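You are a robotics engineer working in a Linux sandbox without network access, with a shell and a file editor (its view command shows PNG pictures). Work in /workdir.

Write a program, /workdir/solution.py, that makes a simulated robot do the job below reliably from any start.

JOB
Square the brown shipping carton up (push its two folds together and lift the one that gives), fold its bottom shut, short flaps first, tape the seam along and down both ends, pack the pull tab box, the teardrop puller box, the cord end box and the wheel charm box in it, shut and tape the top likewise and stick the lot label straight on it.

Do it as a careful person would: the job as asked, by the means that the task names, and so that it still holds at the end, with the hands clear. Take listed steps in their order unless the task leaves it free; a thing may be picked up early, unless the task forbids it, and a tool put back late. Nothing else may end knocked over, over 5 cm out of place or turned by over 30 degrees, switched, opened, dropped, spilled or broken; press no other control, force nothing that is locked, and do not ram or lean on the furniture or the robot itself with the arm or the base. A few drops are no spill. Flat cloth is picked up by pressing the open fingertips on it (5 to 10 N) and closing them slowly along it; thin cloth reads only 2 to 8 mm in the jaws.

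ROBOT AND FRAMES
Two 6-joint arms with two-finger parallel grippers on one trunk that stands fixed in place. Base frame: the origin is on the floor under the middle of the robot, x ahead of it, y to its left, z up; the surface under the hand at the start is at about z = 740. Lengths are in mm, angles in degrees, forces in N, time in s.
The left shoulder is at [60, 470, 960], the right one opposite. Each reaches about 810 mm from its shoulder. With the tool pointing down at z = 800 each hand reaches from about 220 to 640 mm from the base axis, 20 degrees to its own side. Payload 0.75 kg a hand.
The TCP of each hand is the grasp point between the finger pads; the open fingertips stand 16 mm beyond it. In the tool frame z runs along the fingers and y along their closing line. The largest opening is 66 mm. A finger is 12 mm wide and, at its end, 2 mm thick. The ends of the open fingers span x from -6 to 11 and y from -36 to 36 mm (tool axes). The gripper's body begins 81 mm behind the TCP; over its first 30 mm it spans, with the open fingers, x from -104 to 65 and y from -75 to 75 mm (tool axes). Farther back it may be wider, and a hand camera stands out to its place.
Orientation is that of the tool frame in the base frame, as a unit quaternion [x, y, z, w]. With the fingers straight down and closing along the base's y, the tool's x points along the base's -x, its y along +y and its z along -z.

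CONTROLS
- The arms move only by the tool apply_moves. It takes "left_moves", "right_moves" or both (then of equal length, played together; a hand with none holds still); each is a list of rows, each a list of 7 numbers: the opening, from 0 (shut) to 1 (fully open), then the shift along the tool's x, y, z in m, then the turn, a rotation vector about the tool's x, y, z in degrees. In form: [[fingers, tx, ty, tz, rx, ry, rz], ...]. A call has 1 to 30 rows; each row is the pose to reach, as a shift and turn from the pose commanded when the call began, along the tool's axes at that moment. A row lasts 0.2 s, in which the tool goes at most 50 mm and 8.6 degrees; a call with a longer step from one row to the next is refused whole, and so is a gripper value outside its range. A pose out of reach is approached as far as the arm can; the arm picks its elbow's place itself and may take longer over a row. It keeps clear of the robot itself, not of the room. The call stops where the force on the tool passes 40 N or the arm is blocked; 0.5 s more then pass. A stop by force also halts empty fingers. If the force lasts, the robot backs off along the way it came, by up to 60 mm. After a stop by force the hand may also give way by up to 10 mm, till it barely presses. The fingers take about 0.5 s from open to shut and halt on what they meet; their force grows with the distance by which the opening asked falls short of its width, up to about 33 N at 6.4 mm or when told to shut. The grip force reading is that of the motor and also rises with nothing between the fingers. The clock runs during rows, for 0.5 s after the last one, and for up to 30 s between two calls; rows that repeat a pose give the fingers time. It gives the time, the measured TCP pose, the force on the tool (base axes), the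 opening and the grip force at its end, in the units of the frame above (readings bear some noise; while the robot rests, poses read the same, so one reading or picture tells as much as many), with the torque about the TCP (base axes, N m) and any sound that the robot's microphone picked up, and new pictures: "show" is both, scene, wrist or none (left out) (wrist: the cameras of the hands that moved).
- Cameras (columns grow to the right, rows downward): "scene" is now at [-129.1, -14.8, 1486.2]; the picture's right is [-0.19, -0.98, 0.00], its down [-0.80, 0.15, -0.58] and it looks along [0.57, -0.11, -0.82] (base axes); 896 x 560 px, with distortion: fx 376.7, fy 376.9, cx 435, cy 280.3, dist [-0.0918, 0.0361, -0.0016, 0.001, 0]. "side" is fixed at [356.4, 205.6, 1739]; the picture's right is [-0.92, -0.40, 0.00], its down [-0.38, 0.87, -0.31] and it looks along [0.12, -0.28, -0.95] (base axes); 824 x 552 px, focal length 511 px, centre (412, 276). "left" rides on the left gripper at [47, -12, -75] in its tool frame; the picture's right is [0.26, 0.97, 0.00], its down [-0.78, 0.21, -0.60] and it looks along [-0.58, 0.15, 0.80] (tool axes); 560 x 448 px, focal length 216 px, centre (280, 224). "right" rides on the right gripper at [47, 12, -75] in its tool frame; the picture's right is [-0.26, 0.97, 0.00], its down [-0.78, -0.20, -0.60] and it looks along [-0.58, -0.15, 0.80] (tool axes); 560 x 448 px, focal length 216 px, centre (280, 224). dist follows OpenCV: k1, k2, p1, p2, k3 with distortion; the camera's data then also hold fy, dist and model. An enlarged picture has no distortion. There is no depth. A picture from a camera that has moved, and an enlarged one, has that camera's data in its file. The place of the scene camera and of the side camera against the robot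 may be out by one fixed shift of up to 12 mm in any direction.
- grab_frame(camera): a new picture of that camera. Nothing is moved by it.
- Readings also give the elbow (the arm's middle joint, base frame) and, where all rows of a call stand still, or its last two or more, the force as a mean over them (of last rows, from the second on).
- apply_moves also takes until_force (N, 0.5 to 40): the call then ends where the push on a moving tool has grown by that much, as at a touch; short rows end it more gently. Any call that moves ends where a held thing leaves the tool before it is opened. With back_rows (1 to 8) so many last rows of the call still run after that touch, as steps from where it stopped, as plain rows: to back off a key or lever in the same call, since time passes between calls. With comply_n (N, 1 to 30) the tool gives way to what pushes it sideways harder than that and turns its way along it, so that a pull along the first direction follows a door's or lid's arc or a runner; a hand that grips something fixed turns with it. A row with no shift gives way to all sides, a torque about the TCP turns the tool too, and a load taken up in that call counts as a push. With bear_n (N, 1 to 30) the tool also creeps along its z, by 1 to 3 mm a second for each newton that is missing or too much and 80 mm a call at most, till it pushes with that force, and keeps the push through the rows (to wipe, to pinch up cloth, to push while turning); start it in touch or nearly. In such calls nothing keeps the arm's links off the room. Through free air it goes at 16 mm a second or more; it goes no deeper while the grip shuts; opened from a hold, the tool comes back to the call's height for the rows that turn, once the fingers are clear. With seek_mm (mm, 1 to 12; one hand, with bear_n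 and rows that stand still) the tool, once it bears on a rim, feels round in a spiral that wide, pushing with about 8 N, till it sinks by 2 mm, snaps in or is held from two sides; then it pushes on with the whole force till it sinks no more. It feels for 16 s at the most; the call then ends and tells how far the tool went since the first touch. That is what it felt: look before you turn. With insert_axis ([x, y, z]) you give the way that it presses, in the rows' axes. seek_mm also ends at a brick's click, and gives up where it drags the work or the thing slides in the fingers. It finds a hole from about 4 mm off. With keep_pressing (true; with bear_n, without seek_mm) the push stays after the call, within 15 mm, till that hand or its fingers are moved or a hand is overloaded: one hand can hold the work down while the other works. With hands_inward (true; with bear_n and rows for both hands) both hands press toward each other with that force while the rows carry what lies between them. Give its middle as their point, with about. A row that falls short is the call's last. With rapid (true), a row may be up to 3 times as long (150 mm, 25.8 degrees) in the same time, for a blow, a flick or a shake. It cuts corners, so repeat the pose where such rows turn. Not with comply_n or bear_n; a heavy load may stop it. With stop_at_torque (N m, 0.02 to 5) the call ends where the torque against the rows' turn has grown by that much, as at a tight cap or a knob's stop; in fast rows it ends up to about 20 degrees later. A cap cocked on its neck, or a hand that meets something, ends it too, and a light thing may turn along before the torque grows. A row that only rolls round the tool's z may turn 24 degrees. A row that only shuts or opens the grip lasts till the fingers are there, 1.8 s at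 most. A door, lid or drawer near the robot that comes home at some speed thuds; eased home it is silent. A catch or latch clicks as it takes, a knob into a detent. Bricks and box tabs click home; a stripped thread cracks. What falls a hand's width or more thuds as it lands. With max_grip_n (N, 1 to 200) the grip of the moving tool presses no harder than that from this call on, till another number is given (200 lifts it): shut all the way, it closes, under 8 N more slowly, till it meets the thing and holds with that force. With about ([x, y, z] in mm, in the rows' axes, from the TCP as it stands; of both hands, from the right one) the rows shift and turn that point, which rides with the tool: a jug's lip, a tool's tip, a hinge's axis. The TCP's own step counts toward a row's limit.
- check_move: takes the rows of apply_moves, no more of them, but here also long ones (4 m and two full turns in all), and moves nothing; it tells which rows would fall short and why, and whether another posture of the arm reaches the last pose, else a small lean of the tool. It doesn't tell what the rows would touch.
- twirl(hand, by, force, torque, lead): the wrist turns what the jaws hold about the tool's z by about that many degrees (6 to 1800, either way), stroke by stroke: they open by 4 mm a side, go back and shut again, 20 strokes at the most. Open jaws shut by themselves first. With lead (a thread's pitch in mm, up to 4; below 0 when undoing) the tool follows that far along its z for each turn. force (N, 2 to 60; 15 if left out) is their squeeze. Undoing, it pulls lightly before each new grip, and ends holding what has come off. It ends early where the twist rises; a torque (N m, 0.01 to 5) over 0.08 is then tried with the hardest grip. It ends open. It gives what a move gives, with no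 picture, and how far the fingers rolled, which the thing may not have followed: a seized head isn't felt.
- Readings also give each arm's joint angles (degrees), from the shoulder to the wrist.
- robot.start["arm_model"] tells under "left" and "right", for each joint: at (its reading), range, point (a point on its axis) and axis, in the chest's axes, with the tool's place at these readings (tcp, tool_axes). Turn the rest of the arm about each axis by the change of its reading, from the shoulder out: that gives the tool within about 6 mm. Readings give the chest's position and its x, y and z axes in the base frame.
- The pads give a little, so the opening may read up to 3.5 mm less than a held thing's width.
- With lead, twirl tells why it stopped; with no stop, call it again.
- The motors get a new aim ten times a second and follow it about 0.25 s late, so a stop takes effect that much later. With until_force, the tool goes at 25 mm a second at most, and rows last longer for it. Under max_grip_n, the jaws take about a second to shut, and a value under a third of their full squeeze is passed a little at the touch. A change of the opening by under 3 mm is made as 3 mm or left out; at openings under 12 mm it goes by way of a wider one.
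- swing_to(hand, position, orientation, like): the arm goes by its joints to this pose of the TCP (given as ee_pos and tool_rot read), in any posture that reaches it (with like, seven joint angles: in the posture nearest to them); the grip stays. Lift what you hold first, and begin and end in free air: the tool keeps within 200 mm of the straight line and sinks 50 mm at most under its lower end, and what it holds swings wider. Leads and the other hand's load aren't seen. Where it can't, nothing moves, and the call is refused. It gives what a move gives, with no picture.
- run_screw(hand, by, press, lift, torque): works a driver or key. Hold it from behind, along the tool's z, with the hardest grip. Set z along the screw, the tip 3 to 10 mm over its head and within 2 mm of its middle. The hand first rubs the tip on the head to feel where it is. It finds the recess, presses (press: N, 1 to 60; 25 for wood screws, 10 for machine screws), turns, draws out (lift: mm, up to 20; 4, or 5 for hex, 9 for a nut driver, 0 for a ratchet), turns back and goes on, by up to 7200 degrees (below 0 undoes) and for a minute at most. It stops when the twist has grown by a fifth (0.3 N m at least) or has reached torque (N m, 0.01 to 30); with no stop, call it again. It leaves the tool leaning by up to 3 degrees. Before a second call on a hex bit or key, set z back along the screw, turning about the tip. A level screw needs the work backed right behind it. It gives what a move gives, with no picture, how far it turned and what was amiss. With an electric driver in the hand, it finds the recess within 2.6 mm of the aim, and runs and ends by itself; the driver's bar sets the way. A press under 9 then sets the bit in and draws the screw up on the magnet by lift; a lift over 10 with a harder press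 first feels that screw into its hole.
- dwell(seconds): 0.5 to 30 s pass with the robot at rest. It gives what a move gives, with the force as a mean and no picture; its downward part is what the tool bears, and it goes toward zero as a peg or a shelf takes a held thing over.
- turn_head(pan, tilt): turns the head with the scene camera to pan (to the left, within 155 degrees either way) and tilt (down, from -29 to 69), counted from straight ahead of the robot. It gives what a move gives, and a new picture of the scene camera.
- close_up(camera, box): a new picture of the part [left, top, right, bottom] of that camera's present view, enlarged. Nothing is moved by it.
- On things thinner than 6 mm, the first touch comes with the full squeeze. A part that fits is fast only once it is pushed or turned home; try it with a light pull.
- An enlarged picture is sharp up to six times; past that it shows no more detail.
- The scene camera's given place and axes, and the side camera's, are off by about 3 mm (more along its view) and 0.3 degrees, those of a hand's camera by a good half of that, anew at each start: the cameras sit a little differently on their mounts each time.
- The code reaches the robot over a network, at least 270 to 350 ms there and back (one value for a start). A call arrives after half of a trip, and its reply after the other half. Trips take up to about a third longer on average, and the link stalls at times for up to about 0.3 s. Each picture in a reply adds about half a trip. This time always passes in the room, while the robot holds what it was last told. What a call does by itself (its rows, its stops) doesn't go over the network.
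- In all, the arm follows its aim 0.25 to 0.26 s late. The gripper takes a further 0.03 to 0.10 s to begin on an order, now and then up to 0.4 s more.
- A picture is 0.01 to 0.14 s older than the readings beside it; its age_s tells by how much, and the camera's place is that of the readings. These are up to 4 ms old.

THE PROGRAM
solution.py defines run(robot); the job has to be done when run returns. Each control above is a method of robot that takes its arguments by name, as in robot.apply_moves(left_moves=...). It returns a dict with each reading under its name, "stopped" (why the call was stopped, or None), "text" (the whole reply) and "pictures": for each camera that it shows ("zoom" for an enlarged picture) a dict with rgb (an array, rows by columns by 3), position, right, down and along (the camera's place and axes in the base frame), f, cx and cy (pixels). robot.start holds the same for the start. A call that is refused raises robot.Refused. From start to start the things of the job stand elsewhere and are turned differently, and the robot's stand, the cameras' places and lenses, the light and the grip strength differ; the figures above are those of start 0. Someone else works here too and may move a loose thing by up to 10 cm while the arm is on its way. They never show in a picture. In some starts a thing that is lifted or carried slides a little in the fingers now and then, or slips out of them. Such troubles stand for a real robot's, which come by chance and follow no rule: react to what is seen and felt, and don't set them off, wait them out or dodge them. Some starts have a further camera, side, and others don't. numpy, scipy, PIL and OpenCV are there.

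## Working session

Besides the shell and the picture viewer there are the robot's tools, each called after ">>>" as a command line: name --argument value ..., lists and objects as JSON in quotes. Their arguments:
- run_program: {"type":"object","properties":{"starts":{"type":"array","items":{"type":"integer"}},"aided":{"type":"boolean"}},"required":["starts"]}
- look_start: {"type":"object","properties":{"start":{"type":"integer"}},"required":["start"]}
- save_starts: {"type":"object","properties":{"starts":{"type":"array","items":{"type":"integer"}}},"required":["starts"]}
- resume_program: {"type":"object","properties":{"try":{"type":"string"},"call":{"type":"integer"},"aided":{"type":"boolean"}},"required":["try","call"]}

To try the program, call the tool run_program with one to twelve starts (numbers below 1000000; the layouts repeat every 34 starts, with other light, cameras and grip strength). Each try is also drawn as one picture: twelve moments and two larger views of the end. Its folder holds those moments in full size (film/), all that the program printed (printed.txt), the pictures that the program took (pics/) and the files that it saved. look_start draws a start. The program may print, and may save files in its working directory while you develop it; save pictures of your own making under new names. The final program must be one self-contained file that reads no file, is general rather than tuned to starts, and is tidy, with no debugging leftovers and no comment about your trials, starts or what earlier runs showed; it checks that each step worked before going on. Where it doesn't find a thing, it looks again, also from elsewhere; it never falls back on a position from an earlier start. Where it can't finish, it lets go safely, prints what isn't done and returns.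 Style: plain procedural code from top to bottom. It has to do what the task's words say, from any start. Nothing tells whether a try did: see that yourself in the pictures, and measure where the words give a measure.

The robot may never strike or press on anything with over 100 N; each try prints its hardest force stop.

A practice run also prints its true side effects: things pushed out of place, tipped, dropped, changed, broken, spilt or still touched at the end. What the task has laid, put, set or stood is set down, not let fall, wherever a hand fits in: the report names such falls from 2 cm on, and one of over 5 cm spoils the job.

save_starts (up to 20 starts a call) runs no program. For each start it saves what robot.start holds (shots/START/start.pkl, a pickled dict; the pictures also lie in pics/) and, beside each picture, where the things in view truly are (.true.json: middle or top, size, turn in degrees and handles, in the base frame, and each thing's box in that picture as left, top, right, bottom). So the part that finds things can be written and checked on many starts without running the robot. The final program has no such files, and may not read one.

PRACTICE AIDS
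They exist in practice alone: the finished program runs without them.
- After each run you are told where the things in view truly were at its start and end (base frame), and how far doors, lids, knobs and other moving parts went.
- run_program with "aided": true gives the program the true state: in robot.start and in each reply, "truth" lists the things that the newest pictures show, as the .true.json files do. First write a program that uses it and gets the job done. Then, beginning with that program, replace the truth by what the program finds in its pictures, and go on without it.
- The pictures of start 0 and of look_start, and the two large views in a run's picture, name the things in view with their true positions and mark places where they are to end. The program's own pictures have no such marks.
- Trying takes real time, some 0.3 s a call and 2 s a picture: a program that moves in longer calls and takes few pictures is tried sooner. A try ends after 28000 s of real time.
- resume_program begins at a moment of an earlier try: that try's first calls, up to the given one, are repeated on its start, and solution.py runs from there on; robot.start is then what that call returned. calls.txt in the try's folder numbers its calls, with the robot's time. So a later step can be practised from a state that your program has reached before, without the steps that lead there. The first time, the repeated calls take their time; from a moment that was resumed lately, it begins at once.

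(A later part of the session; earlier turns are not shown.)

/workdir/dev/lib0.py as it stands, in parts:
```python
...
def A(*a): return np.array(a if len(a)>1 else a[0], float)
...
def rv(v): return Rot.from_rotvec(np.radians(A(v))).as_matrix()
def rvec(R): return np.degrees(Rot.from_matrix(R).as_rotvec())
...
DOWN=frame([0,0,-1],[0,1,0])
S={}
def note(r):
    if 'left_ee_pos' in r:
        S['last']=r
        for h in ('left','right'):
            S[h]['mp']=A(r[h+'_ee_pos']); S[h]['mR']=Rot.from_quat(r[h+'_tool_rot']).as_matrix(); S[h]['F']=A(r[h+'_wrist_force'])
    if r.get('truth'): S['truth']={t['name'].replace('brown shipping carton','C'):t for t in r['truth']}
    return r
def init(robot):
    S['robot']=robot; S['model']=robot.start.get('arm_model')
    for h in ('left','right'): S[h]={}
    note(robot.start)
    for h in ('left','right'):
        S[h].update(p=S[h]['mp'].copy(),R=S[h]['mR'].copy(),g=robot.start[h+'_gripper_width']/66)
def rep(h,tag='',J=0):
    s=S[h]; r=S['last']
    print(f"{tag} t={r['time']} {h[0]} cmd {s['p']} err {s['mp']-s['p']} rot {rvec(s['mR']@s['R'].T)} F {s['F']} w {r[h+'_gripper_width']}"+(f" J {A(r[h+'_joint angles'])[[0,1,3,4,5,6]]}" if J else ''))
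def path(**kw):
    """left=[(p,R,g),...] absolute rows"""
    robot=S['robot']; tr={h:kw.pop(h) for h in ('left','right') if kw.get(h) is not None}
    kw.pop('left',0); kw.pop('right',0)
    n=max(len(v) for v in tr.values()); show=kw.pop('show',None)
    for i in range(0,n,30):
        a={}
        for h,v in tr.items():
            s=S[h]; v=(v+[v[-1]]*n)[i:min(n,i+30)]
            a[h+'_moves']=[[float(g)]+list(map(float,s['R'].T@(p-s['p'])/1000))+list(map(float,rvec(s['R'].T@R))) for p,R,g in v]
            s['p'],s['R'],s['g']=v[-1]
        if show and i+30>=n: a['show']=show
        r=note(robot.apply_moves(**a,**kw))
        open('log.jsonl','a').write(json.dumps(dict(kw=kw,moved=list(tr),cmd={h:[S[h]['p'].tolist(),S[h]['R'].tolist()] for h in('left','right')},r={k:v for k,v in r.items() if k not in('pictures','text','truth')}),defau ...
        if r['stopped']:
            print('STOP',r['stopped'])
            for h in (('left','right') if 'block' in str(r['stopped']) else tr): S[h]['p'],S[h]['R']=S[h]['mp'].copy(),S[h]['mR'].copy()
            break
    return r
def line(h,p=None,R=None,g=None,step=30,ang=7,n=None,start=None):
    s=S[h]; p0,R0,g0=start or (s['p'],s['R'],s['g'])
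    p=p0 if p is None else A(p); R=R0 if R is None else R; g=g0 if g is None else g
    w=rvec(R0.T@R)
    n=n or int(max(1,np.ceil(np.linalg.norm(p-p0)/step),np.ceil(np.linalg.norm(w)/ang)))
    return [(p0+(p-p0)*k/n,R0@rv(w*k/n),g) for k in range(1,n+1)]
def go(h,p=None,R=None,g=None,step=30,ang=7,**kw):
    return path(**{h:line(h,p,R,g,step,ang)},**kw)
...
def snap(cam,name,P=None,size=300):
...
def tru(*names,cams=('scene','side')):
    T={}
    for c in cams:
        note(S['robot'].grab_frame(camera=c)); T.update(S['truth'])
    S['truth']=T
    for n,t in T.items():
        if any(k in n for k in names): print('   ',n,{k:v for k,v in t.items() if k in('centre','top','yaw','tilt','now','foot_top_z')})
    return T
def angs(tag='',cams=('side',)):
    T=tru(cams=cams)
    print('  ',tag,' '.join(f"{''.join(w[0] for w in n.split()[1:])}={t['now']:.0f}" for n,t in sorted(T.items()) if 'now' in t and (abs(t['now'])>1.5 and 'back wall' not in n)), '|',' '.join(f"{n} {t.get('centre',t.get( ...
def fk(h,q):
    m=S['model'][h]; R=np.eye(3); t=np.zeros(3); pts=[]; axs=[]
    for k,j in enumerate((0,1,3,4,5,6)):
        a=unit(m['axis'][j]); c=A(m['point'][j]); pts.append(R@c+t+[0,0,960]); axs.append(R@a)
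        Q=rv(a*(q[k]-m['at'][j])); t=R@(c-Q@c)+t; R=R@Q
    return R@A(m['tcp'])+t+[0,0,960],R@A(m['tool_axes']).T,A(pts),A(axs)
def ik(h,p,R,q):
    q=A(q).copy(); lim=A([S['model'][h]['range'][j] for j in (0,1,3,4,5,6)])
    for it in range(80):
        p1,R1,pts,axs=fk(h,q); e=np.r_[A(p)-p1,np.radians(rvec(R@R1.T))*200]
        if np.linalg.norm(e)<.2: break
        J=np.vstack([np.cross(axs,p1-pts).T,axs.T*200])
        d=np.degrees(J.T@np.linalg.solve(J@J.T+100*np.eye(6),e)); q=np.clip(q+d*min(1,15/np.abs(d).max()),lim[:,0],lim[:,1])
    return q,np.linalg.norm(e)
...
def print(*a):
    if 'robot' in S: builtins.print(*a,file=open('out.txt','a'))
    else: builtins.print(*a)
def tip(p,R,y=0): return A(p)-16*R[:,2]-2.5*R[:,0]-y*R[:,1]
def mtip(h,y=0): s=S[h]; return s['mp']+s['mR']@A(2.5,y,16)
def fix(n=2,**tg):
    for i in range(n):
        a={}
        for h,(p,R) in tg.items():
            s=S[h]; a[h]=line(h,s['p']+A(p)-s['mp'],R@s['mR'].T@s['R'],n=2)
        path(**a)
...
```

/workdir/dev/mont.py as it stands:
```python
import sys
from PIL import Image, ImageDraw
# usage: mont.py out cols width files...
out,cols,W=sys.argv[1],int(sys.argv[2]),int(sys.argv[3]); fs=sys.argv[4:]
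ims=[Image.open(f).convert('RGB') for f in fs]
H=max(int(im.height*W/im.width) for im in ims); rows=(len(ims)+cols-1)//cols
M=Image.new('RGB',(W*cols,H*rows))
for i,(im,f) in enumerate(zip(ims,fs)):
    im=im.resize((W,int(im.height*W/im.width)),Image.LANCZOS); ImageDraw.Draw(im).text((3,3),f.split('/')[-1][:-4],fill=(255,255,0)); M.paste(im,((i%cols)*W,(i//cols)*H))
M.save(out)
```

View /workdir/v/a.png

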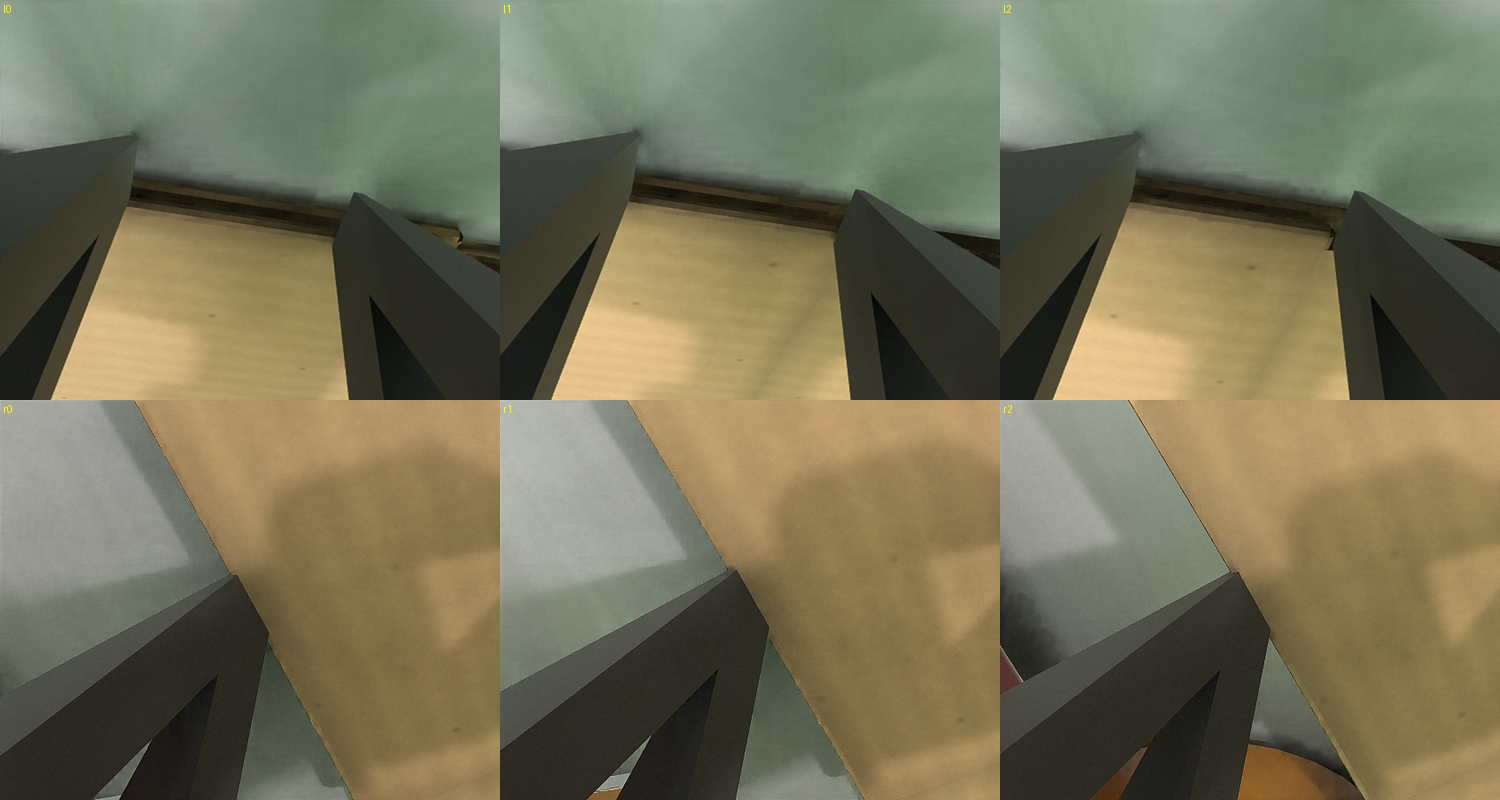

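```bash
cd /workdir; cat >> dev/lib0.py <<'E'
KP=A(65,265,230,10,37,10)
def joints(h): return A(S['last'][h+'_joint angles'])[[0,1,3,4,5,6]]
def loaded(h,p,R,F,at=(2.5,0,16)):
    """command that makes the hand at (p,R) push with F at tool point `at`"""
    q,e=ik(h,p,R,joints(h)); p0,R0,pts,axs=fk(h,q); c=p0+R0@A(at)
    p1,R1,_,_=fk(h,q+np.degrees(np.cross(axs,c-pts)@A(F)/1000/KP))
    return A(p)+p1-p0,R1@R0.T@R
E
cat > dev/e6.py <<'E'
def run(robot):
    init(robot)
    c=A(413,-130,0); C=Z(-5)   # x: away, y: left
    W=lambda x,y,z: c+C@A(x,y,z)
    RL=C@X(-27)@Z(-90)@DOWN; RR=C@X(10)@DOWN
    path(left=line('left',tip(W(-12,128,800),RL),RL,.4,n=25),right=line('right',tip(W(0,-276,800),RR,-33),RR,n=25))
    L,R=tip(W(-12,128,748),RL),tip(W(0,-276,750),RR,-33)
    path(left=line('left',L,RL,n=6),right=line('right',R,RR,n=6))
    fix(2,left=(L,RL),right=(R,RR)); rep('left'); rep('right')
    L=tip(W(-12,113,743),RL); go('left',L,RL,step=4); rep('left')
    go('left',*loaded('left',L,RL,[0,0,-20]),step=4); rep('left'); print(mtip('left'))
    snap('left','l0',mtip('left'),80)
    R=tip(W(0,-260,750),RR,-33)
    go('right',*loaded('right',R,RR,C@A(0,8,0),(2.5,-33,16)),step=4); rep('right'); angs()
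    R=R+[0,0,30]
    for f in (12,15,18,21,24,27,30):
        a=loaded('right',R,RR,C@A(0,f,f*.1),(2.5,-33,16)); b=loaded('left',L,RL,C@A(0,-f*.5,-20))
        path(right=line('right',*a,n=6),left=line('left',*b,n=6)); rep('right',f); rep('left'); print(mtip('right',-33),mtip('left')); angs()
        if S['truth']['C left wall']['now']>6 or S['last']['stopped']: break
    snap('right','r2',mtip('right',-33),80); snap('left','l2',mtip('left'),80)
E
cat dev/lib0.py dev/e6.py > solution.py
```

```text
(no output)
```

>>> run_program --starts '[27]' --aided true

```text
start 27: the program ran to its end; ended at 27 s after 18 calls; force stops 1, the hardest at 42 N; side effects: none; picture: runs/014_start27/film.png
truly, at the start (base frame, mm): brown shipping carton middle [413.0, -130.0, 742.0], turned -95.0 degrees; pull tab box middle [299.0, 132.0, 757.0], turned -64.0 degrees; brown shipping carton inside top [373.0, -127.0, 818.0], turned -95.0 degrees; teardrop puller box middle [299.0, 277.0, 757.0], turned -96.0 degrees; cord end box middle [458.0, 186.0, 757.0], turned 2.0 degrees; wheel charm box middle [462.0, 280.0, 757.0], turned -137.0 degrees; lot label middle [594.0, 174.0, 815.0], turned -93.0 degrees; brown shipping carton left bottom flap middle [336.0, -89.0, 748.0], turned to 0.0 degrees (shut 90.0, open 0.0); brown shipping carton front bottom flap middle [329.0, -124.0, 742.0], turned to 0.0 degrees (shut 90.0, open 0.0); brown shipping carton left wall middle [416.0, -95.0, 748.0], turned to 2.0 degrees (shut 90.0, open 0.0); brown shipping carton left top flap middle [495.0, -102.0, 748.0], turned to 0.0 degrees (shut 90.0, open 0.0); brown shipping carton back bottom flap middle [318.0, -273.0, 751.0], turned to 0.0 degrees (shut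 90.0, open 0.0); brown shipping carton front top flap middle [496.0, -137.0, 742.0], turned to 0.0 degrees (shut 90.0, open 0.0); label feeder middle [620.0, 172.0, 777.0], turned -93.0 degrees; brown shipping carton back wall middle [401.0, -280.0, 751.0], turned to 178.0 degrees (shut 90.0, open 0.0)
truly, at the end (base frame, mm): brown shipping carton middle [417.0, -126.0, 749.0], turned -95.0 degrees; pull tab box middle [299.0, 132.0, 757.0], turned -64.0 degrees; brown shipping carton inside top [377.0, -118.0, 826.0], turned -95.0 degrees; teardrop puller box middle [299.0, 277.0, 757.0], turned -96.0 degrees; cord end box middle [458.0, 186.0, 757.0], turned 2.0 degrees; wheel charm box middle [462.0, 280.0, 757.0], turned -137.0 degrees; lot label middle [594.0, 174.0, 815.0], turned -93.0 degrees; brown shipping carton left wall middle [420.0, -91.0, 753.0], turned to 2.1 degrees (shut 90.0, open 0.0); brown shipping carton back wall middle [404.0, -275.0, 768.0], turned to 177.9 degrees (shut 90.0, open 0.0); brown shipping carton left bottom flap middle [340.0, -84.0, 753.0], turned to -0.1 degrees (shut 90.0, open 0.0); brown shipping carton back bottom flap middle [320.0, -267.0, 768.0], turned to 0.0 degrees (shut 90.0, open 0.0); brown shipping carton back top flap middle [487.0, -282.0, 768.0], turned to 0.0 degrees (shut 90.0, open 0.0); brown shipping carton left top flap middle [499.0, -98.0, 753.0], turned to 0.0 degrees (shut 90.0, open 0.0); brown shipping carton front bottom flap middle [333.0, -119.0, 749.0], turned to 0.2 degrees (shut 90.0, open 0.0); red tape gun middle [468.0, -456.0, 769.0], turned -12.0 degrees; brown shipping carton front top flap middle [500.0, -133.0, 749.0], turned to 0.0 degrees (shut 90.0, open 0.0)
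truly, parts that move: brown shipping carton left bottom flap turns from 90 (shut) to 0 (open) degrees: 0 at the start, -0.1 to 0 on the way, -0.1 at the end; brown shipping carton front bottom flap turns from 90 (shut) to 0 (open) degrees: 0 at the start, 0 to 0.2 on the way, 0.2 at the end; brown shipping carton left wall turns from 90 (shut) to 0 (open) degrees: 2 at the start, 2 to 2.1 on the way, 2.1 at the end; brown shipping carton left top flap turns from 90 (shut) to 0 (open) degrees: 0 at the start, 0 to 0 on the way, 0 at the end; brown shipping carton back bottom flap turns from 90 (shut) to 0 (open) degrees: 0 at the start, 0 to 0 on the way, 0 at the end; brown shipping carton front top flap turns from 90 (shut) to 0 (open) degrees: 0 at the start, 0 to 0 on the way, 0 at the end; brown shipping carton back wall turns from 90 (shut) to 0 (open) degrees: 178 at the start, 177.9 to 178 on the way, 177.9 at the end; brown shipping carton back top flap turns from 90 (shut) to 0 (open) degrees: 0 at the start, 0 to 0 on the way, 0 at the end
```

```bash
cd /workdir; d=$(ls -d runs/* | tail -1); cut -c1-170 $d/out.txt; python3 dev/mont.py v/a.png 3 400 $d/{l0,l2,r2}.png
```

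```text
 t=10.2 l cmd [409.1   3.2 760.2] err [4.4 0.1 2.3] rot [ 0.1 -0.2  0.1] F [ 3.2 -2.1  2.8] w 26.0
 t=10.2 r cmd [ 393.5 -380.4  769.2] err [-0.7  5.1  0.7] rot [ 1.   0.4 -0.2] F [-6.6 -1.3  2.3] w 66.0
 t=11.8 l cmd [411.3 -11.4 758.4] err [3.9 2.6 2.3] rot [-0.1  0.1  0.3] F [-9.3 10.8  4.2] w 26.0
 t=15.2 l cmd [402.8  18.3 717.3] err [ 12.  -26.6  43.2] rot [-5.1 -2.2  2. ] F [ 2.4 -6.6 23.4] w 25.0
[414.9 -12.6 744.9]
 t=19.5 r cmd [ 394.1 -335.5  775.2] err [  2.3 -26.2  -2.7] rot [-0.6  0.4 -1.6] F [ -8.3 -17.6   2.4] w 66.0
    lw=2 | C [415.0, -130.0, 742.0] y-95.0 t0
12 t=22.1 r cmd [ 393.4 -319.3  809.1] err [  2.2 -38.4 -12.1] rot [-1.5  1.2 -1.8] F [ -2.  -24.3  -7.1] w 66.0
 t=22.1 l cmd [384.8  -5.3 724.7] err [32.4  3.  35.4] rot [-2.4 -2.9  1.1] F [-1.6 13.  31.8] w 26.8
[ 387.1 -384.6  773.5] [417.   -6.7 744.5]
    lw=2 | C [415.0, -127.0, 749.0] y-95.0 t4
STOP stopped in row 6 (left hand): the force on the tool passed its limit at 42 N (the readings are from after the stop); the commanded pose is now the measured one
15 t=24.8 r cmd [ 398.9 -357.3  798.9] err [0. 0. 0.] rot [0. 0. 0.] F [ 3.4  0.6 -1.1] w 66.0
 t=24.8 l cmd [417.6  -1.7 760.6] err [0. 0. 0.] rot [0. 0. 0.] F [ 1.8 -1.5  2.4] w 26.4
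[ 389.9 -383.7  774.9] [417.3  -6.2 745. ]
    lw=2 | C [416.0, -126.0, 749.0] y-95.0 t4
```

```bash
cd /workdir; python3 - <<'E'
s=open('dev/lib0.py').read()
s=s.replace("(('left','right') if 'block' in str(r['stopped']) else tr)","('left','right')")
s=s.replace("""            print('STOP',r['stopped'])
            for h in ('left','right'): S[h]['p'],S[h]['R']=S[h]['mp'].copy(),S[h]['mR'].copy()""","""            print('STOP',r['stopped'])
            for h in ('left','right'): S[h]['p'],S[h]['R']=S[h]['mp'].copy(),S[h]['mR'].copy()""")
s+='''
def carton():
    t=tru()['C']; c=A(t['centre'][0],t['centre'][1],0); C=Z(t['yaw']+90)
    return C,(lambda x,y,z: c+C@A(x,y,z))
def both(L,R,step=30,ang=7,**kw):
    n=max(len(line('left',*L,step=step,ang=ang)),len(line('right',*R,step=step,ang=ang)))
    return path(left=line('left',*L,n=n),right=line('right',*R,n=n),**kw)
'''
open('dev/lib0.py','w').write(s)
E
cat > dev/e7.py <<'E'
def run(robot):
    init(robot)
    both(([300,300,1000],),([300,-400,1000],))
    C,W=carton(); print(W(0,0,0),rvec(C))
    RL=C@Y(-35)@Z(90)@DOWN; RR=C@X(25)@DOWN
    yl=33*np.sign(-RL[2,1]); print(yl,RL)
    L,R=tip(W(-140,-10,765),RL,yl),tip(W(-25,-275,765),RR,-33)
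    both((L+[0,0,50],RL),(R+[0,0,50],RR)); both((L,RL),(R,RR),step=10); fix(1,left=(L,RL),right=(R,RR))
    z={}
    for h,y in (('left',yl),('right',-33)):
        go(h,S[h]['p']+[0,0,-6],step=3); rep(h,J=1)
        go(h,S[h]['p']+[0,0,-45],step=3,until_force=6); rep(h); z[h]=mtip(h,y)[2]; print(mtip(h,y))
    L=tip(W(-140,-10,z['left']+8),RL,yl); R=tip(W(-25,-272,z['right']+1),RR,-33)
    both((L,RL),(R,RR)); fix(2,left=(L,RL),right=(R,RR)); rep('left'); print(mtip('left',yl))
    snap('left','l0',mtip('left',yl),80)
    go('left',S['left']['p']+C@A(26,0,0),step=3); rep('left'); print(mtip('left',yl)); angs()
    snap('left','l1',mtip('left',yl),80)
    L=S['left']['mp']+[0,0,-4]
    go('left',*loaded('left',L,S['left']['mR'],[0,0,-8],(2.5,yl,16)),step=4); rep('left'); print(mtip('left',yl))
    snap('left','l2',mtip('left',yl),80)
    C,W=carton()
    go('right',*loaded('right',tip(W(-25,-258,z['right']+1),RR,-33),RR,C@A(-1,3,0)),step=3); rep('right'); angs()
    for a in (6,12,20,28):
        r=np.radians(a)
        go('right',*loaded('right',tip(W(-25,-108-150*np.cos(r),z['right']+150*np.sin(r)),RR,-33),RR,C@A(-1,3,1)),step=3); rep('right',a); angs()
    snap('left','l3',mtip('left',yl),150); snap('scene','s0',W(0,-75,790),600)
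E
cat dev/lib0.py dev/e7.py > solution.py
```

```text
(no output)
```

>>> run_program --starts '[29]' --aided true

```text
start 29: the program crashed; ended at 4 s after 3 calls; force stops 0; side effects: none; picture: runs/015_start29/film.png
truly, at the start (base frame, mm): pull tab box middle [355.0, 142.0, 757.0], turned -127.0 degrees; brown shipping carton inside top [474.0, -34.0, 818.0], turned -92.0 degrees; teardrop puller box middle [342.0, 263.0, 757.0], turned 54.0 degrees; cord end box middle [557.0, 146.0, 757.0], turned -133.0 degrees; wheel charm box middle [495.0, 263.0, 757.0], turned 129.0 degrees; lot label middle [654.0, 215.0, 815.0], turned -90.0 degrees; brown shipping carton left bottom flap middle [435.0, 2.0, 748.0], turned to 0.0 degrees (shut 90.0, open 0.0); brown shipping carton front bottom flap middle [430.0, -33.0, 742.0], turned to 0.0 degrees (shut 90.0, open 0.0); brown shipping carton back bottom flap middle [425.0, -182.0, 751.0], turned to 0.0 degrees (shut 90.0, open 0.0); brown shipping carton right bottom flap middle [428.0, -218.0, 744.0], turned to -0.0 degrees (shut 90.0, open 0.0); brown shipping carton left wall middle [515.0, 0.0, 748.0], turned to 2.0 degrees (shut 90.0, open 0.0); brown shipping carton back wall middle [509.0, -185.0, 751.0], turned to 178.0 degrees (shut 90.0, open 0.0); brown shipping carton left top flap middle [595.0, -3.0, 748.0], turned to 0.0 degrees (shut 90.0, open 0.0); label feeder middle [680.0, 215.0, 777.0], turned -90.0 degrees; brown shipping carton front top flap middle [597.0, -38.0, 742.0], turned to 0.0 degrees (shut 90.0, open 0.0)
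truly, at the end (base frame, mm): pull tab box middle [355.0, 142.0, 757.0], turned -127.0 degrees; brown shipping carton inside top [474.0, -34.0, 818.0], turned -92.0 degrees; teardrop puller box middle [342.0, 263.0, 757.0], turned 54.0 degrees; cord end box middle [557.0, 146.0, 757.0], turned -133.0 degrees; wheel charm box middle [495.0, 263.0, 757.0], turned 129.0 degrees; lot label middle [654.0, 215.0, 815.0], turned -90.0 degrees; brown shipping carton right bottom flap middle [428.0, -218.0, 744.0], turned to -0.0 degrees (shut 90.0, open 0.0); red tape gun middle [507.0, -491.0, 769.0], turned 7.0 degrees; brown shipping carton back bottom flap middle [425.0, -182.0, 751.0], turned to 0.0 degrees (shut 90.0, open 0.0); brown shipping carton back wall middle [509.0, -185.0, 751.0], turned to 178.0 degrees (shut 90.0, open 0.0); brown shipping carton left bottom flap middle [435.0, 2.0, 748.0], turned to 0.0 degrees (shut 90.0, open 0.0); brown shipping carton back top flap middle [592.0, -188.0, 751.0], turned to 0.0 degrees (shut 90.0, open 0.0); brown shipping carton front bottom flap middle [430.0, -33.0, 742.0], turned to 0.0 degrees (shut 90.0, open 0.0); brown shipping carton left wall middle [515.0, 0.0, 748.0], turned to 2.0 degrees (shut 90.0, open 0.0)
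truly, parts that move: brown shipping carton left bottom flap turns from 90 (shut) to 0 (open) degrees: 0 at the start, 0 to 0 on the way, 0 at the end; brown shipping carton front bottom flap turns from 90 (shut) to 0 (open) degrees: 0 at the start, 0 to 0 on the way, 0 at the end; brown shipping carton back bottom flap turns from 90 (shut) to 0 (open) degrees: 0 at the start, 0 to 0 on the way, 0 at the end; brown shipping carton right bottom flap turns from 90 (shut) to 0 (open) degrees: -0 at the start, -0 to -0 on the way, -0 at the end; brown shipping carton left wall turns from 90 (shut) to 0 (open) degrees: 2 at the start, 2 to 2 on the way, 2 at the end; brown shipping carton back wall turns from 90 (shut) to 0 (open) degrees: 178 at the start, 178 to 178 on the way, 178 at the end; brown shipping carton left top flap turns from 90 (shut) to 0 (open) degrees: 0 at the start, 0 to 0 on the way, 0 at the end; brown shipping carton front top flap turns from 90 (shut) to 0 (open) degrees: 0 at the start, 0 to 0 on the way, 0 at the end
Traceback (most recent call last):
  File "solution.py", line 141, in run
    C,W=carton(); print(W(0,0,0),rvec(C))
        ~~~~~~^^
  File "solution.py", line 133, in carton
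    t=tru()['C']; c=A(t['centre'][0],t['centre'][1],0); C=Z(t['yaw']+90)
      ~~~~~^^^^^
KeyError: 'C'
```

```bash
cd /workdir; d=$(ls -d runs/* | tail -1); cut -c1-200 $d/out.txt; python3 dev/mont.py v/a.png 3 450 $d/{l0,l1,l2,l3,s0}.png
```

```text
cut: runs/015_start29/out.txt: No such file or directory
Traceback (most recent call last):
  File "/workdir/dev/mont.py", line 5, in <module>
    ims=[Image.open(f).convert('RGB') for f in fs]
         ~~~~~~~~~~^^^
FileNotFoundError: [Errno 2] No such file or directory: 'runs/015_start29/l0.png'
```

View /workdir/v/a.png

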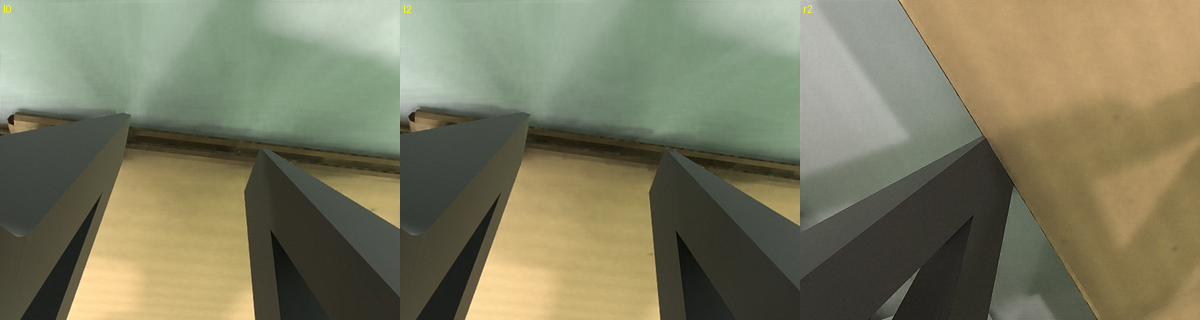

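```bash
cd /workdir; python3 - <<'E'
s=open('dev/lib0.py').read()
s=s.replace("t=tru()['C']; c=A(t['centre'][0],t['centre'][1],0); C=Z(t['yaw']+90)","t=tru()['C inside']; C=Z(t['yaw']+90); c=A(t['top'][0],t['top'][1],0)+C@A(40,0,0)")
s=s.replace("if n in('C',)))","if n in('C','C inside')))")
open('dev/lib0.py','w').write(s)
E
cat dev/lib0.py dev/e7.py > solution.py
```

```text
(no output)
```

>>> run_program --starts '[29]' --aided true

```text
start 29: the program ran to its end; ended at 46 s after 38 calls; force stops 0; side effects: none; picture: runs/016_start29/film.png
truly, at the start (base frame, mm): pull tab box middle [355.0, 142.0, 757.0], turned -127.0 degrees; brown shipping carton inside top [474.0, -34.0, 818.0], turned -92.0 degrees; teardrop puller box middle [342.0, 263.0, 757.0], turned 54.0 degrees; cord end box middle [557.0, 146.0, 757.0], turned -133.0 degrees; wheel charm box middle [495.0, 263.0, 757.0], turned 129.0 degrees; lot label middle [654.0, 215.0, 815.0], turned -90.0 degrees; brown shipping carton left bottom flap middle [435.0, 2.0, 748.0], turned to 0.0 degrees (shut 90.0, open 0.0); brown shipping carton front bottom flap middle [430.0, -33.0, 742.0], turned to 0.0 degrees (shut 90.0, open 0.0); brown shipping carton back bottom flap middle [425.0, -182.0, 751.0], turned to 0.0 degrees (shut 90.0, open 0.0); brown shipping carton right bottom flap middle [428.0, -218.0, 744.0], turned to -0.0 degrees (shut 90.0, open 0.0); brown shipping carton left wall middle [515.0, 0.0, 748.0], turned to 2.0 degrees (shut 90.0, open 0.0); brown shipping carton back wall middle [509.0, -185.0, 751.0], turned to 178.0 degrees (shut 90.0, open 0.0); brown shipping carton left top flap middle [595.0, -3.0, 748.0], turned to 0.0 degrees (shut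 90.0, open 0.0); label feeder middle [680.0, 215.0, 777.0], turned -90.0 degrees; brown shipping carton front top flap middle [597.0, -38.0, 742.0], turned to 0.0 degrees (shut 90.0, open 0.0)
truly, at the end (base frame, mm): brown shipping carton middle [518.0, -22.0, 742.0], turned -93.0 degrees; pull tab box middle [355.0, 142.0, 757.0], turned -127.0 degrees; brown shipping carton inside top [478.0, -19.0, 818.0], turned -93.0 degrees; teardrop puller box middle [342.0, 263.0, 757.0], turned 54.0 degrees; cord end box middle [557.0, 146.0, 757.0], turned -133.0 degrees; wheel charm box middle [495.0, 263.0, 757.0], turned 129.0 degrees; lot label middle [654.0, 215.0, 815.0], turned -90.0 degrees; brown shipping carton front bottom flap middle [434.0, -17.0, 742.0], turned to 0.0 degrees (shut 90.0, open 0.0); brown shipping carton left bottom flap middle [440.0, 18.0, 748.0], turned to 0.0 degrees (shut 90.0, open 0.0); brown shipping carton back wall middle [509.0, -171.0, 751.0], turned to 178.0 degrees (shut 90.0, open 0.0); brown shipping carton right bottom flap middle [427.0, -202.0, 744.0], turned to -0.0 degrees (shut 90.0, open 0.0); brown shipping carton back bottom flap middle [425.0, -167.0, 751.0], turned to 0.0 degrees (shut 90.0, open 0.0); brown shipping carton left wall middle [520.0, 13.0, 748.0], turned to 2.0 degrees (shut 90.0, open 0.0); brown shipping carton back top flap middle [593.0, -176.0, 751.0], turned to 0.0 degrees (shut 90.0, open 0.0); brown shipping carton front top flap middle [601.0, -27.0, 742.0], turned to 0.0 degrees (shut 90.0, open 0.0); brown shipping carton left top flap middle [599.0, 9.0, 748.0], turned to 0.0 degrees (shut 90.0, open 0.0)
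truly, parts that move: brown shipping carton left bottom flap turns from 90 (shut) to 0 (open) degrees: 0 at the start, 0 to 0 on the way, 0 at the end; brown shipping carton front bottom flap turns from 90 (shut) to 0 (open) degrees: 0 at the start, 0 to 0 on the way, 0 at the end; brown shipping carton back bottom flap turns from 90 (shut) to 0 (open) degrees: 0 at the start, 0 to 0 on the way, 0 at the end; brown shipping carton right bottom flap turns from 90 (shut) to 0 (open) degrees: -0 at the start, -0 to -0 on the way, -0 at the end; brown shipping carton left wall turns from 90 (shut) to 0 (open) degrees: 2 at the start, 2 to 2 on the way, 2 at the end; brown shipping carton back wall turns from 90 (shut) to 0 (open) degrees: 178 at the start, 178 to 178 on the way, 178 at the end; brown shipping carton left top flap turns from 90 (shut) to 0 (open) degrees: 0 at the start, 0 to 0 on the way, 0 at the end; brown shipping carton front top flap turns from 90 (shut) to 0 (open) degrees: 0 at the start, 0 to 0 on the way, 0 at the end
```

```bash
cd /workdir; d=$(ls -d runs/* | tail -1); cut -c1-200 $d/out.txt; python3 dev/mont.py v/a.png 3 450 $d/{l0,l1,l2,l3,s0}.png
```

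```text
[514.  -35.4   0. ] [ 0.  0. -2.]
33.0 [[-0.  -0.8  0.6]
 [-1.   0.  -0. ]
 [-0.  -0.6 -0.8]]
 t=11.9 l cmd [388.5 -37.5 786. ] err [ 3.4 -1.6  5.9] rot [-0.3 -0.4  0.3] F [ 0.3 -1.3  4. ] w 65.9 J [ 66.8  54.7  60.9 -39.7  54.8 175.6]
STOP stopped in row 4 (left hand): the force on the tool changed by as much as was asked; the commanded pose now lies on the row's line, as far along as the tool got
 t=13.6 l cmd [391.  -38.2 780.3] err [0. 0. 0.] rot [0. 0. 0.] F [  4.5 -10.   -2.5] w 65.9
[373.  -39.8 748.3]
 t=14.8 r cmd [ 482.9 -285.6  787. ] err [1.1 0.2 5. ] rot [ 0.2 -0.4  0. ] F [-0.3  0.1  4.1] w 65.9 J [ 13.2  33.2 100.2  35.7  45.3 -10.2]
STOP stopped in row 11 (right hand): the force on the tool changed by as much as was asked; the commanded pose now lies on the row's line, as far along as the tool got
 t=17.8 r cmd [ 483.1 -285.7  766.3] err [0. 0. 0.] rot [0. 0. 0.] F [-1.9  0.4  1.2] w 65.5
[ 479.5 -308.5  737.7]
 t=21.1 l cmd [393.9 -39.6 801. ] err [ -1.6   0.1 -11.5] rot [ 0.9  0.7 -0.4] F [  6.2 -16.6  -7.7] w 65.9
[374.3 -41.4 757.5]
 t=24.7 l cmd [419.9 -40.5 801. ] err [-1.2 -1.   4.8] rot [-0.2 -0.2 -0.3] F [-8.6 17.8  3. ] w 65.9
[401.2 -44.1 773.6]
    lw=2 | C [514.0, -35.0, 742.0] y-92.0 t0 C inside [474.0, -34.0, 818.0] y-92.0 tNone
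 t=28.2 l cmd [407.4 -36.2 781. ] err [ 1.8 -2.6  7.9] rot [-0.6 -0.4  0. ] F [-2.1  6.6  3.2] w 65.9
[389.9 -42.  757.7]
 t=32.6 r cmd [ 478.  -255.2  769.3] err [ 0.9 -3.   1.9] rot [-0.4 -0.5  0.3] F [-9.6 -3.9  5. ] w 65.9
    lw=2 | C [516.0, -24.0, 742.0] y-92.0 t0 C inside [477.0, -22.0, 819.0] y-92.0 tNone
6 t=35.1 r cmd [ 478.7 -253.   785.6] err [-2.2 -2.8 -8.4] rot [-0.5  0.5  0.2] F [ 6.   2.3 -7.7] w 65.9
    lw=2 | C [518.0, -22.0, 742.0] y-93.0 t0 C inside [478.0, -19.0, 818.0] y-93.0 tNone
12 t=37.5 r cmd [ 478.7 -250.2  801.3] err [ -3.8  -2.6 -10.7] rot [-0.6  0.7  0.1] F [ 1.9  0.2 -8.1] w 65.9
    lw=2 | C [518.0, -22.0, 742.0] y-93.0 t0 C inside [478.0, -19.0, 818.0] y-93.0 tNone
20 t=40.3 r cmd [ 478.6 -243.8  821.8] err [ -4.2  -3.7 -10.8] rot [-0.9  0.7  0.1] F [ 0.4 -0.4 -7.6] w 65.9
    lw=2 | C [518.0, -22.0, 742.0] y-93.0 t0 C inside [478.0, -19.0, 818.0] y-93.0 tNone
28 t=43.1 r cmd [ 478.5 -234.7  841.3] err [ -4.2  -3.1 -11.4] rot [-0.9  0.8 -0.1] F [-0.4  0.8 -8.1] w 65.9
    lw=2 | C [518.0, -22.0, 742.0] y-93.0 t0 C inside [478.0, -19.0, 818.0] y-93.0 tNone
```

View /workdir/v/a.png

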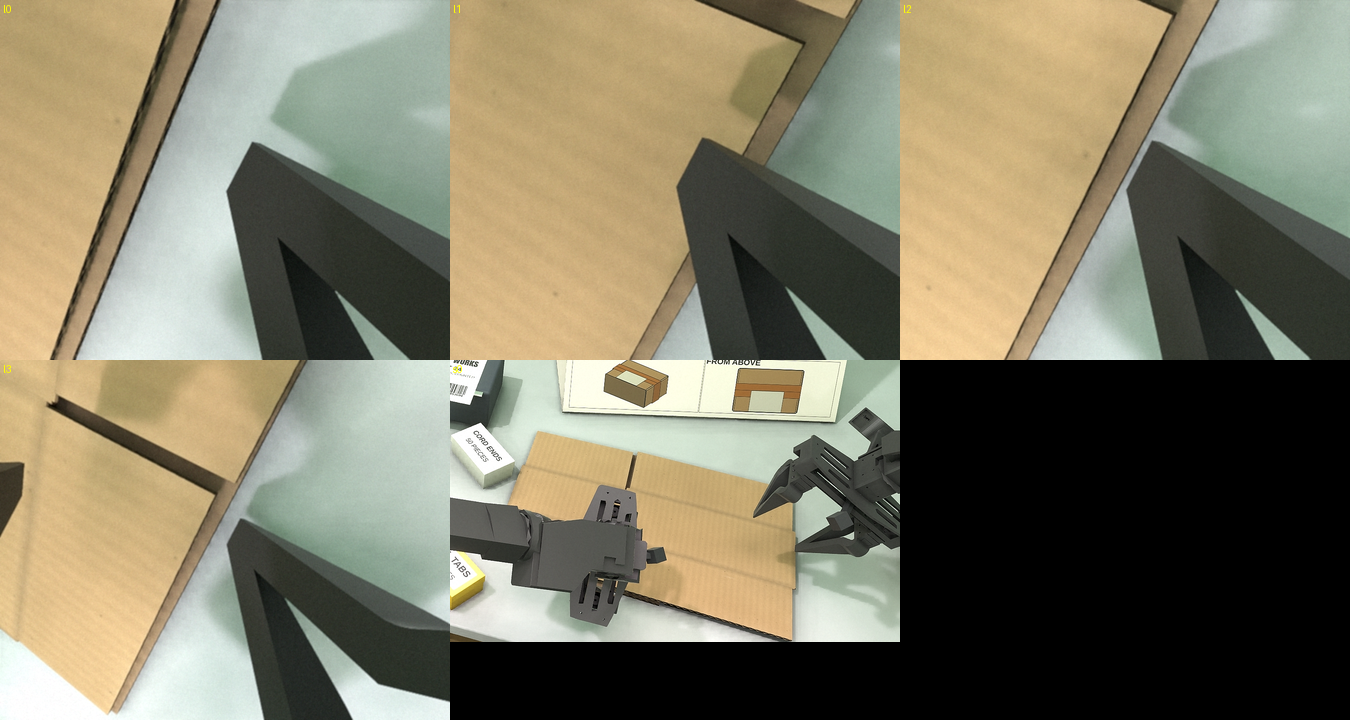

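```bash
cd /workdir; cat > dev/e8.py <<'E'
def run(robot):
    init(robot)
    rng=np.random.default_rng(1)
    for k in range(14):
        T={}
        for h,sg in (('left',1),('right',-1)):
            p=A(rng.uniform(300,480),sg*rng.uniform(150,380),rng.uniform(960,1060))
            R=X(-sg*rng.uniform(0,70))@Y(rng.uniform(-35,15))@Z(rng.uniform(-60,60))@DOWN
            T[h]=(p,R)
        both(T['left'],T['right'],step=40,ang=8)
        for j in range(4):
            sc=(40,20,8,20)[j]
            both(*[(S[h]['p']+rng.normal(size=3)*sc*[.7,.5,.5],rv(rng.normal(size=3)*sc/8)@S[h]['R']) for h in('left','right')],step=(10,30,4,5)[j])
        if k%4==0:
            path(left=line('left'),right=line('right'))
    json.dump(S['model'],open('model.json','w'),default=lambda a:np.asarray(a).tolist())
E
cat dev/lib0.py dev/e8.py > solution.py
```

```text
(no output)
```

>>> run_program --starts '[29,4]'

```text
start 29: the program ran to its end; ended at 124 s after 74 calls; force stops 0; side effects: none; picture: runs/017_start29/film.png
truly, at the start (base frame, mm): pull tab box middle [355.0, 142.0, 757.0], turned -127.0 degrees; brown shipping carton inside top [474.0, -34.0, 818.0], turned -92.0 degrees; teardrop puller box middle [342.0, 263.0, 757.0], turned 54.0 degrees; cord end box middle [557.0, 146.0, 757.0], turned -133.0 degrees; wheel charm box middle [495.0, 263.0, 757.0], turned 129.0 degrees; lot label middle [654.0, 215.0, 815.0], turned -90.0 degrees; brown shipping carton left bottom flap middle [435.0, 2.0, 748.0], turned to 0.0 degrees (shut 90.0, open 0.0); brown shipping carton front bottom flap middle [430.0, -33.0, 742.0], turned to 0.0 degrees (shut 90.0, open 0.0); brown shipping carton back bottom flap middle [425.0, -182.0,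 751.0], turned to 0.0 degrees (shut 90.0, open 0.0); brown shipping carton right bottom flap middle [428.0, -218.0, 744.0], turned to -0.0 degrees (shut 90.0, open 0.0); brown shipping carton left wall middle [515.0, 0.0, 748.0], turned to 2.0 degrees (shut 90.0, open 0.0); brown shipping carton back wall middle [509.0, -185.0, 751.0], turned to 178.0 degrees (shut 90.0, open 0.0); brown shipping carton left top flap middle [595.0, -3.0, 748.0], turned to 0.0 degrees (shut 90.0, open 0.0); label feeder middle [680.0, 215.0, 777.0], turned -90.0 degrees; brown shipping carton front top flap middle [597.0, -38.0, 742.0], turned to 0.0 degrees (shut 90.0, open 0.0)
truly, at the end (base frame, mm): pull tab box middle [355.0, 142.0, 757.0], turned -127.0 degrees; brown shipping carton inside top [474.0, -34.0, 818.0], turned -92.0 degrees; teardrop puller box middle [342.0, 263.0, 757.0], turned 54.0 degrees; cord end box middle [557.0, 146.0, 757.0], turned -133.0 degrees; wheel charm box middle [495.0, 263.0, 757.0], turned 129.0 degrees; lot label middle [654.0, 215.0, 815.0], turned -90.0 degrees; red tape gun middle [507.0, -491.0, 769.0], turned 7.0 degrees; brown shipping carton right wall middle [508.0, -221.0, 744.0], turned to 2.0 degrees (shut 90.0, open 0.0); brown shipping carton right top flap middle [587.0, -223.0, 744.0], turned to -0.0 degrees (shut 90.0, open 0.0); brown shipping carton back wall middle [509.0, -185.0, 751.0], turned to 178.0 degrees (shut 90.0, open 0.0); brown shipping carton right bottom flap middle [428.0, -218.0, 744.0], turned to -0.0 degrees (shut 90.0, open 0.0); brown shipping carton back top flap middle [592.0, -188.0, 751.0], turned to 0.0 degrees (shut 90.0, open 0.0); brown shipping carton back bottom flap middle [425.0, -182.0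, 751.0], turned to 0.0 degrees (shut 90.0, open 0.0); brown shipping carton left bottom flap middle [435.0, 2.0, 748.0], turned to 0.0 degrees (shut 90.0, open 0.0); brown shipping carton left wall middle [515.0, 0.0, 748.0], turned to 2.0 degrees (shut 90.0, open 0.0); brown shipping carton front bottom flap middle [430.0, -33.0, 742.0], turned to 0.0 degrees (shut 90.0, open 0.0)
truly, parts that move: brown shipping carton left bottom flap turns from 90 (shut) to 0 (open) degrees: 0 at the start, 0 to 0 on the way, 0 at the end; brown shipping carton front bottom flap turns from 90 (shut) to 0 (open) degrees: 0 at the start, 0 to 0 on the way, 0 at the end; brown shipping carton back bottom flap turns from 90 (shut) to 0 (open) degrees: 0 at the start, 0 to 0 on the way, 0 at the end; brown shipping carton right bottom flap turns from 90 (shut) to 0 (open) degrees: -0 at the start, -0 to -0 on the way, -0 at the end; brown shipping carton left wall turns from 90 (shut) to 0 (open) degrees: 2 at the start, 2 to 2 on the way, 2 at the end; brown shipping carton back wall turns from 90 (shut) to 0 (open) degrees: 178 at the start, 178 to 178 on the way, 178 at the end; brown shipping carton left top flap turns from 90 (shut) to 0 (open) degrees: 0 at the start, 0 to 0 on the way, 0 at the end; brown shipping carton front top flap turns from 90 (shut) to 0 (open) degrees: 0 at the start, 0 to 0 on the way, 0 at the end

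start 4: the program ran to its end; ended at 128 s after 74 calls; force stops 0; side effects: none; picture: runs/017_start4/film.png
truly, at the start (base frame, mm): brown shipping carton middle [439.0, -120.0, 742.0], turned -91.0 degrees; pull tab box middle [327.0, 118.0, 757.0], turned 171.0 degrees; brown shipping carton inside top [399.0, -120.0, 818.0], turned -91.0 degrees; teardrop puller box middle [356.0, 240.0, 757.0], turned 120.0 degrees; cord end box middle [472.0, 70.0, 757.0], turned 18.0 degrees; wheel charm box middle [484.0, 258.0, 757.0], turned -24.0 degrees; lot label middle [587.0, 166.0, 815.0], turned -90.0 degrees; brown shipping carton left bottom flap middle [359.0, -84.0, 748.0], turned to 0.0 degrees (shut 90.0, open 0.0); brown shipping carton front bottom flap middle [355.0, -119.0, 742.0], turned to 0.0 degrees (shut 90.0, open 0.0); label feeder middle [613.0, 167.0, 777.0], turned -90.0 degrees; brown shipping carton left wall middle [439.0, -85.0, 748.0], turned to 2.0 degrees (shut 90.0, open 0.0); brown shipping carton back bottom flap middle [354.0, -269.0, 751.0], turned to 0.0 degrees (shut 90.0, open 0.0); brown shipping carton left top flap middle [519.0, -86.0, 748.0], turned to 0.0 degrees (shut 90.0, open 0.0); brown shipping carton front top flap middle [523.0, -121.0, 742.0], turned to 0.0 degrees (shut 90.0, open 0.0); brown shipping carton back wall middle [437.0, -270.0, 751.0], turned to 178.0 degrees (shut 90.0, open 0.0)
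truly, at the end (base frame, mm): brown shipping carton middle [439.0, -120.0, 742.0], turned -91.0 degrees; pull tab box middle [327.0, 118.0, 757.0], turned 171.0 degrees; brown shipping carton inside top [399.0, -120.0, 818.0], turned -91.0 degrees; teardrop puller box middle [356.0, 240.0, 757.0], turned 120.0 degrees; cord end box middle [472.0, 70.0, 757.0], turned 18.0 degrees; wheel charm box middle [484.0, 258.0, 757.0], turned -24.0 degrees; lot label middle [587.0, 166.0, 815.0], turned -90.0 degrees; brown shipping carton back top flap middle [521.0, -271.0, 751.0], turned to 0.0 degrees (shut 90.0, open 0.0); brown shipping carton back wall middle [437.0, -270.0, 751.0], turned to 178.0 degrees (shut 90.0, open 0.0); red tape gun middle [430.0, -498.0, 769.0], turned 6.0 degrees; brown shipping carton back bottom flap middle [354.0, -269.0, 751.0], turned to 0.0 degrees (shut 90.0, open 0.0); carton leaflet middle [764.0, -226.0, 873.0], turned -87.0 degrees; brown shipping carton front top flap middle [523.0, -121.0, 742.0], turned to 0.0 degrees (shut 90.0, open 0.0); label feeder middle [613.0, 167.0, 777.0], turned -90.0 degrees; brown shipping carton left top flap middle [519.0, -86.0, 748.0], turned to 0.0 degrees (shut 90.0, open 0.0); brown shipping carton left wall middle [439.0, -85.0, 748.0], turned to 2.0 degrees (shut 90.0, open 0.0)
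truly, parts that move: brown shipping carton left bottom flap turns from 90 (shut) to 0 (open) degrees: 0 at the start, 0 to 0 on the way, 0 at the end; brown shipping carton front bottom flap turns from 90 (shut) to 0 (open) degrees: 0 at the start, 0 to 0 on the way, 0 at the end; brown shipping carton left wall turns from 90 (shut) to 0 (open) degrees: 2 at the start, 2 to 2 on the way, 2 at the end; brown shipping carton back bottom flap turns from 90 (shut) to 0 (open) degrees: 0 at the start, 0 to 0 on the way, 0 at the end; brown shipping carton left top flap turns from 90 (shut) to 0 (open) degrees: 0 at the start, 0 to 0 on the way, 0 at the end; brown shipping carton front top flap turns from 90 (shut) to 0 (open) degrees: 0 at the start, 0 to 0 on the way, 0 at the end; brown shipping carton back wall turns from 90 (shut) to 0 (open) degrees: 178 at the start, 178 to 178 on the way, 178 at the end; brown shipping carton back top flap turns from 90 (shut) to 0 (open) degrees: 0 at the start, 0 to 0 on the way, 0 at the end
```

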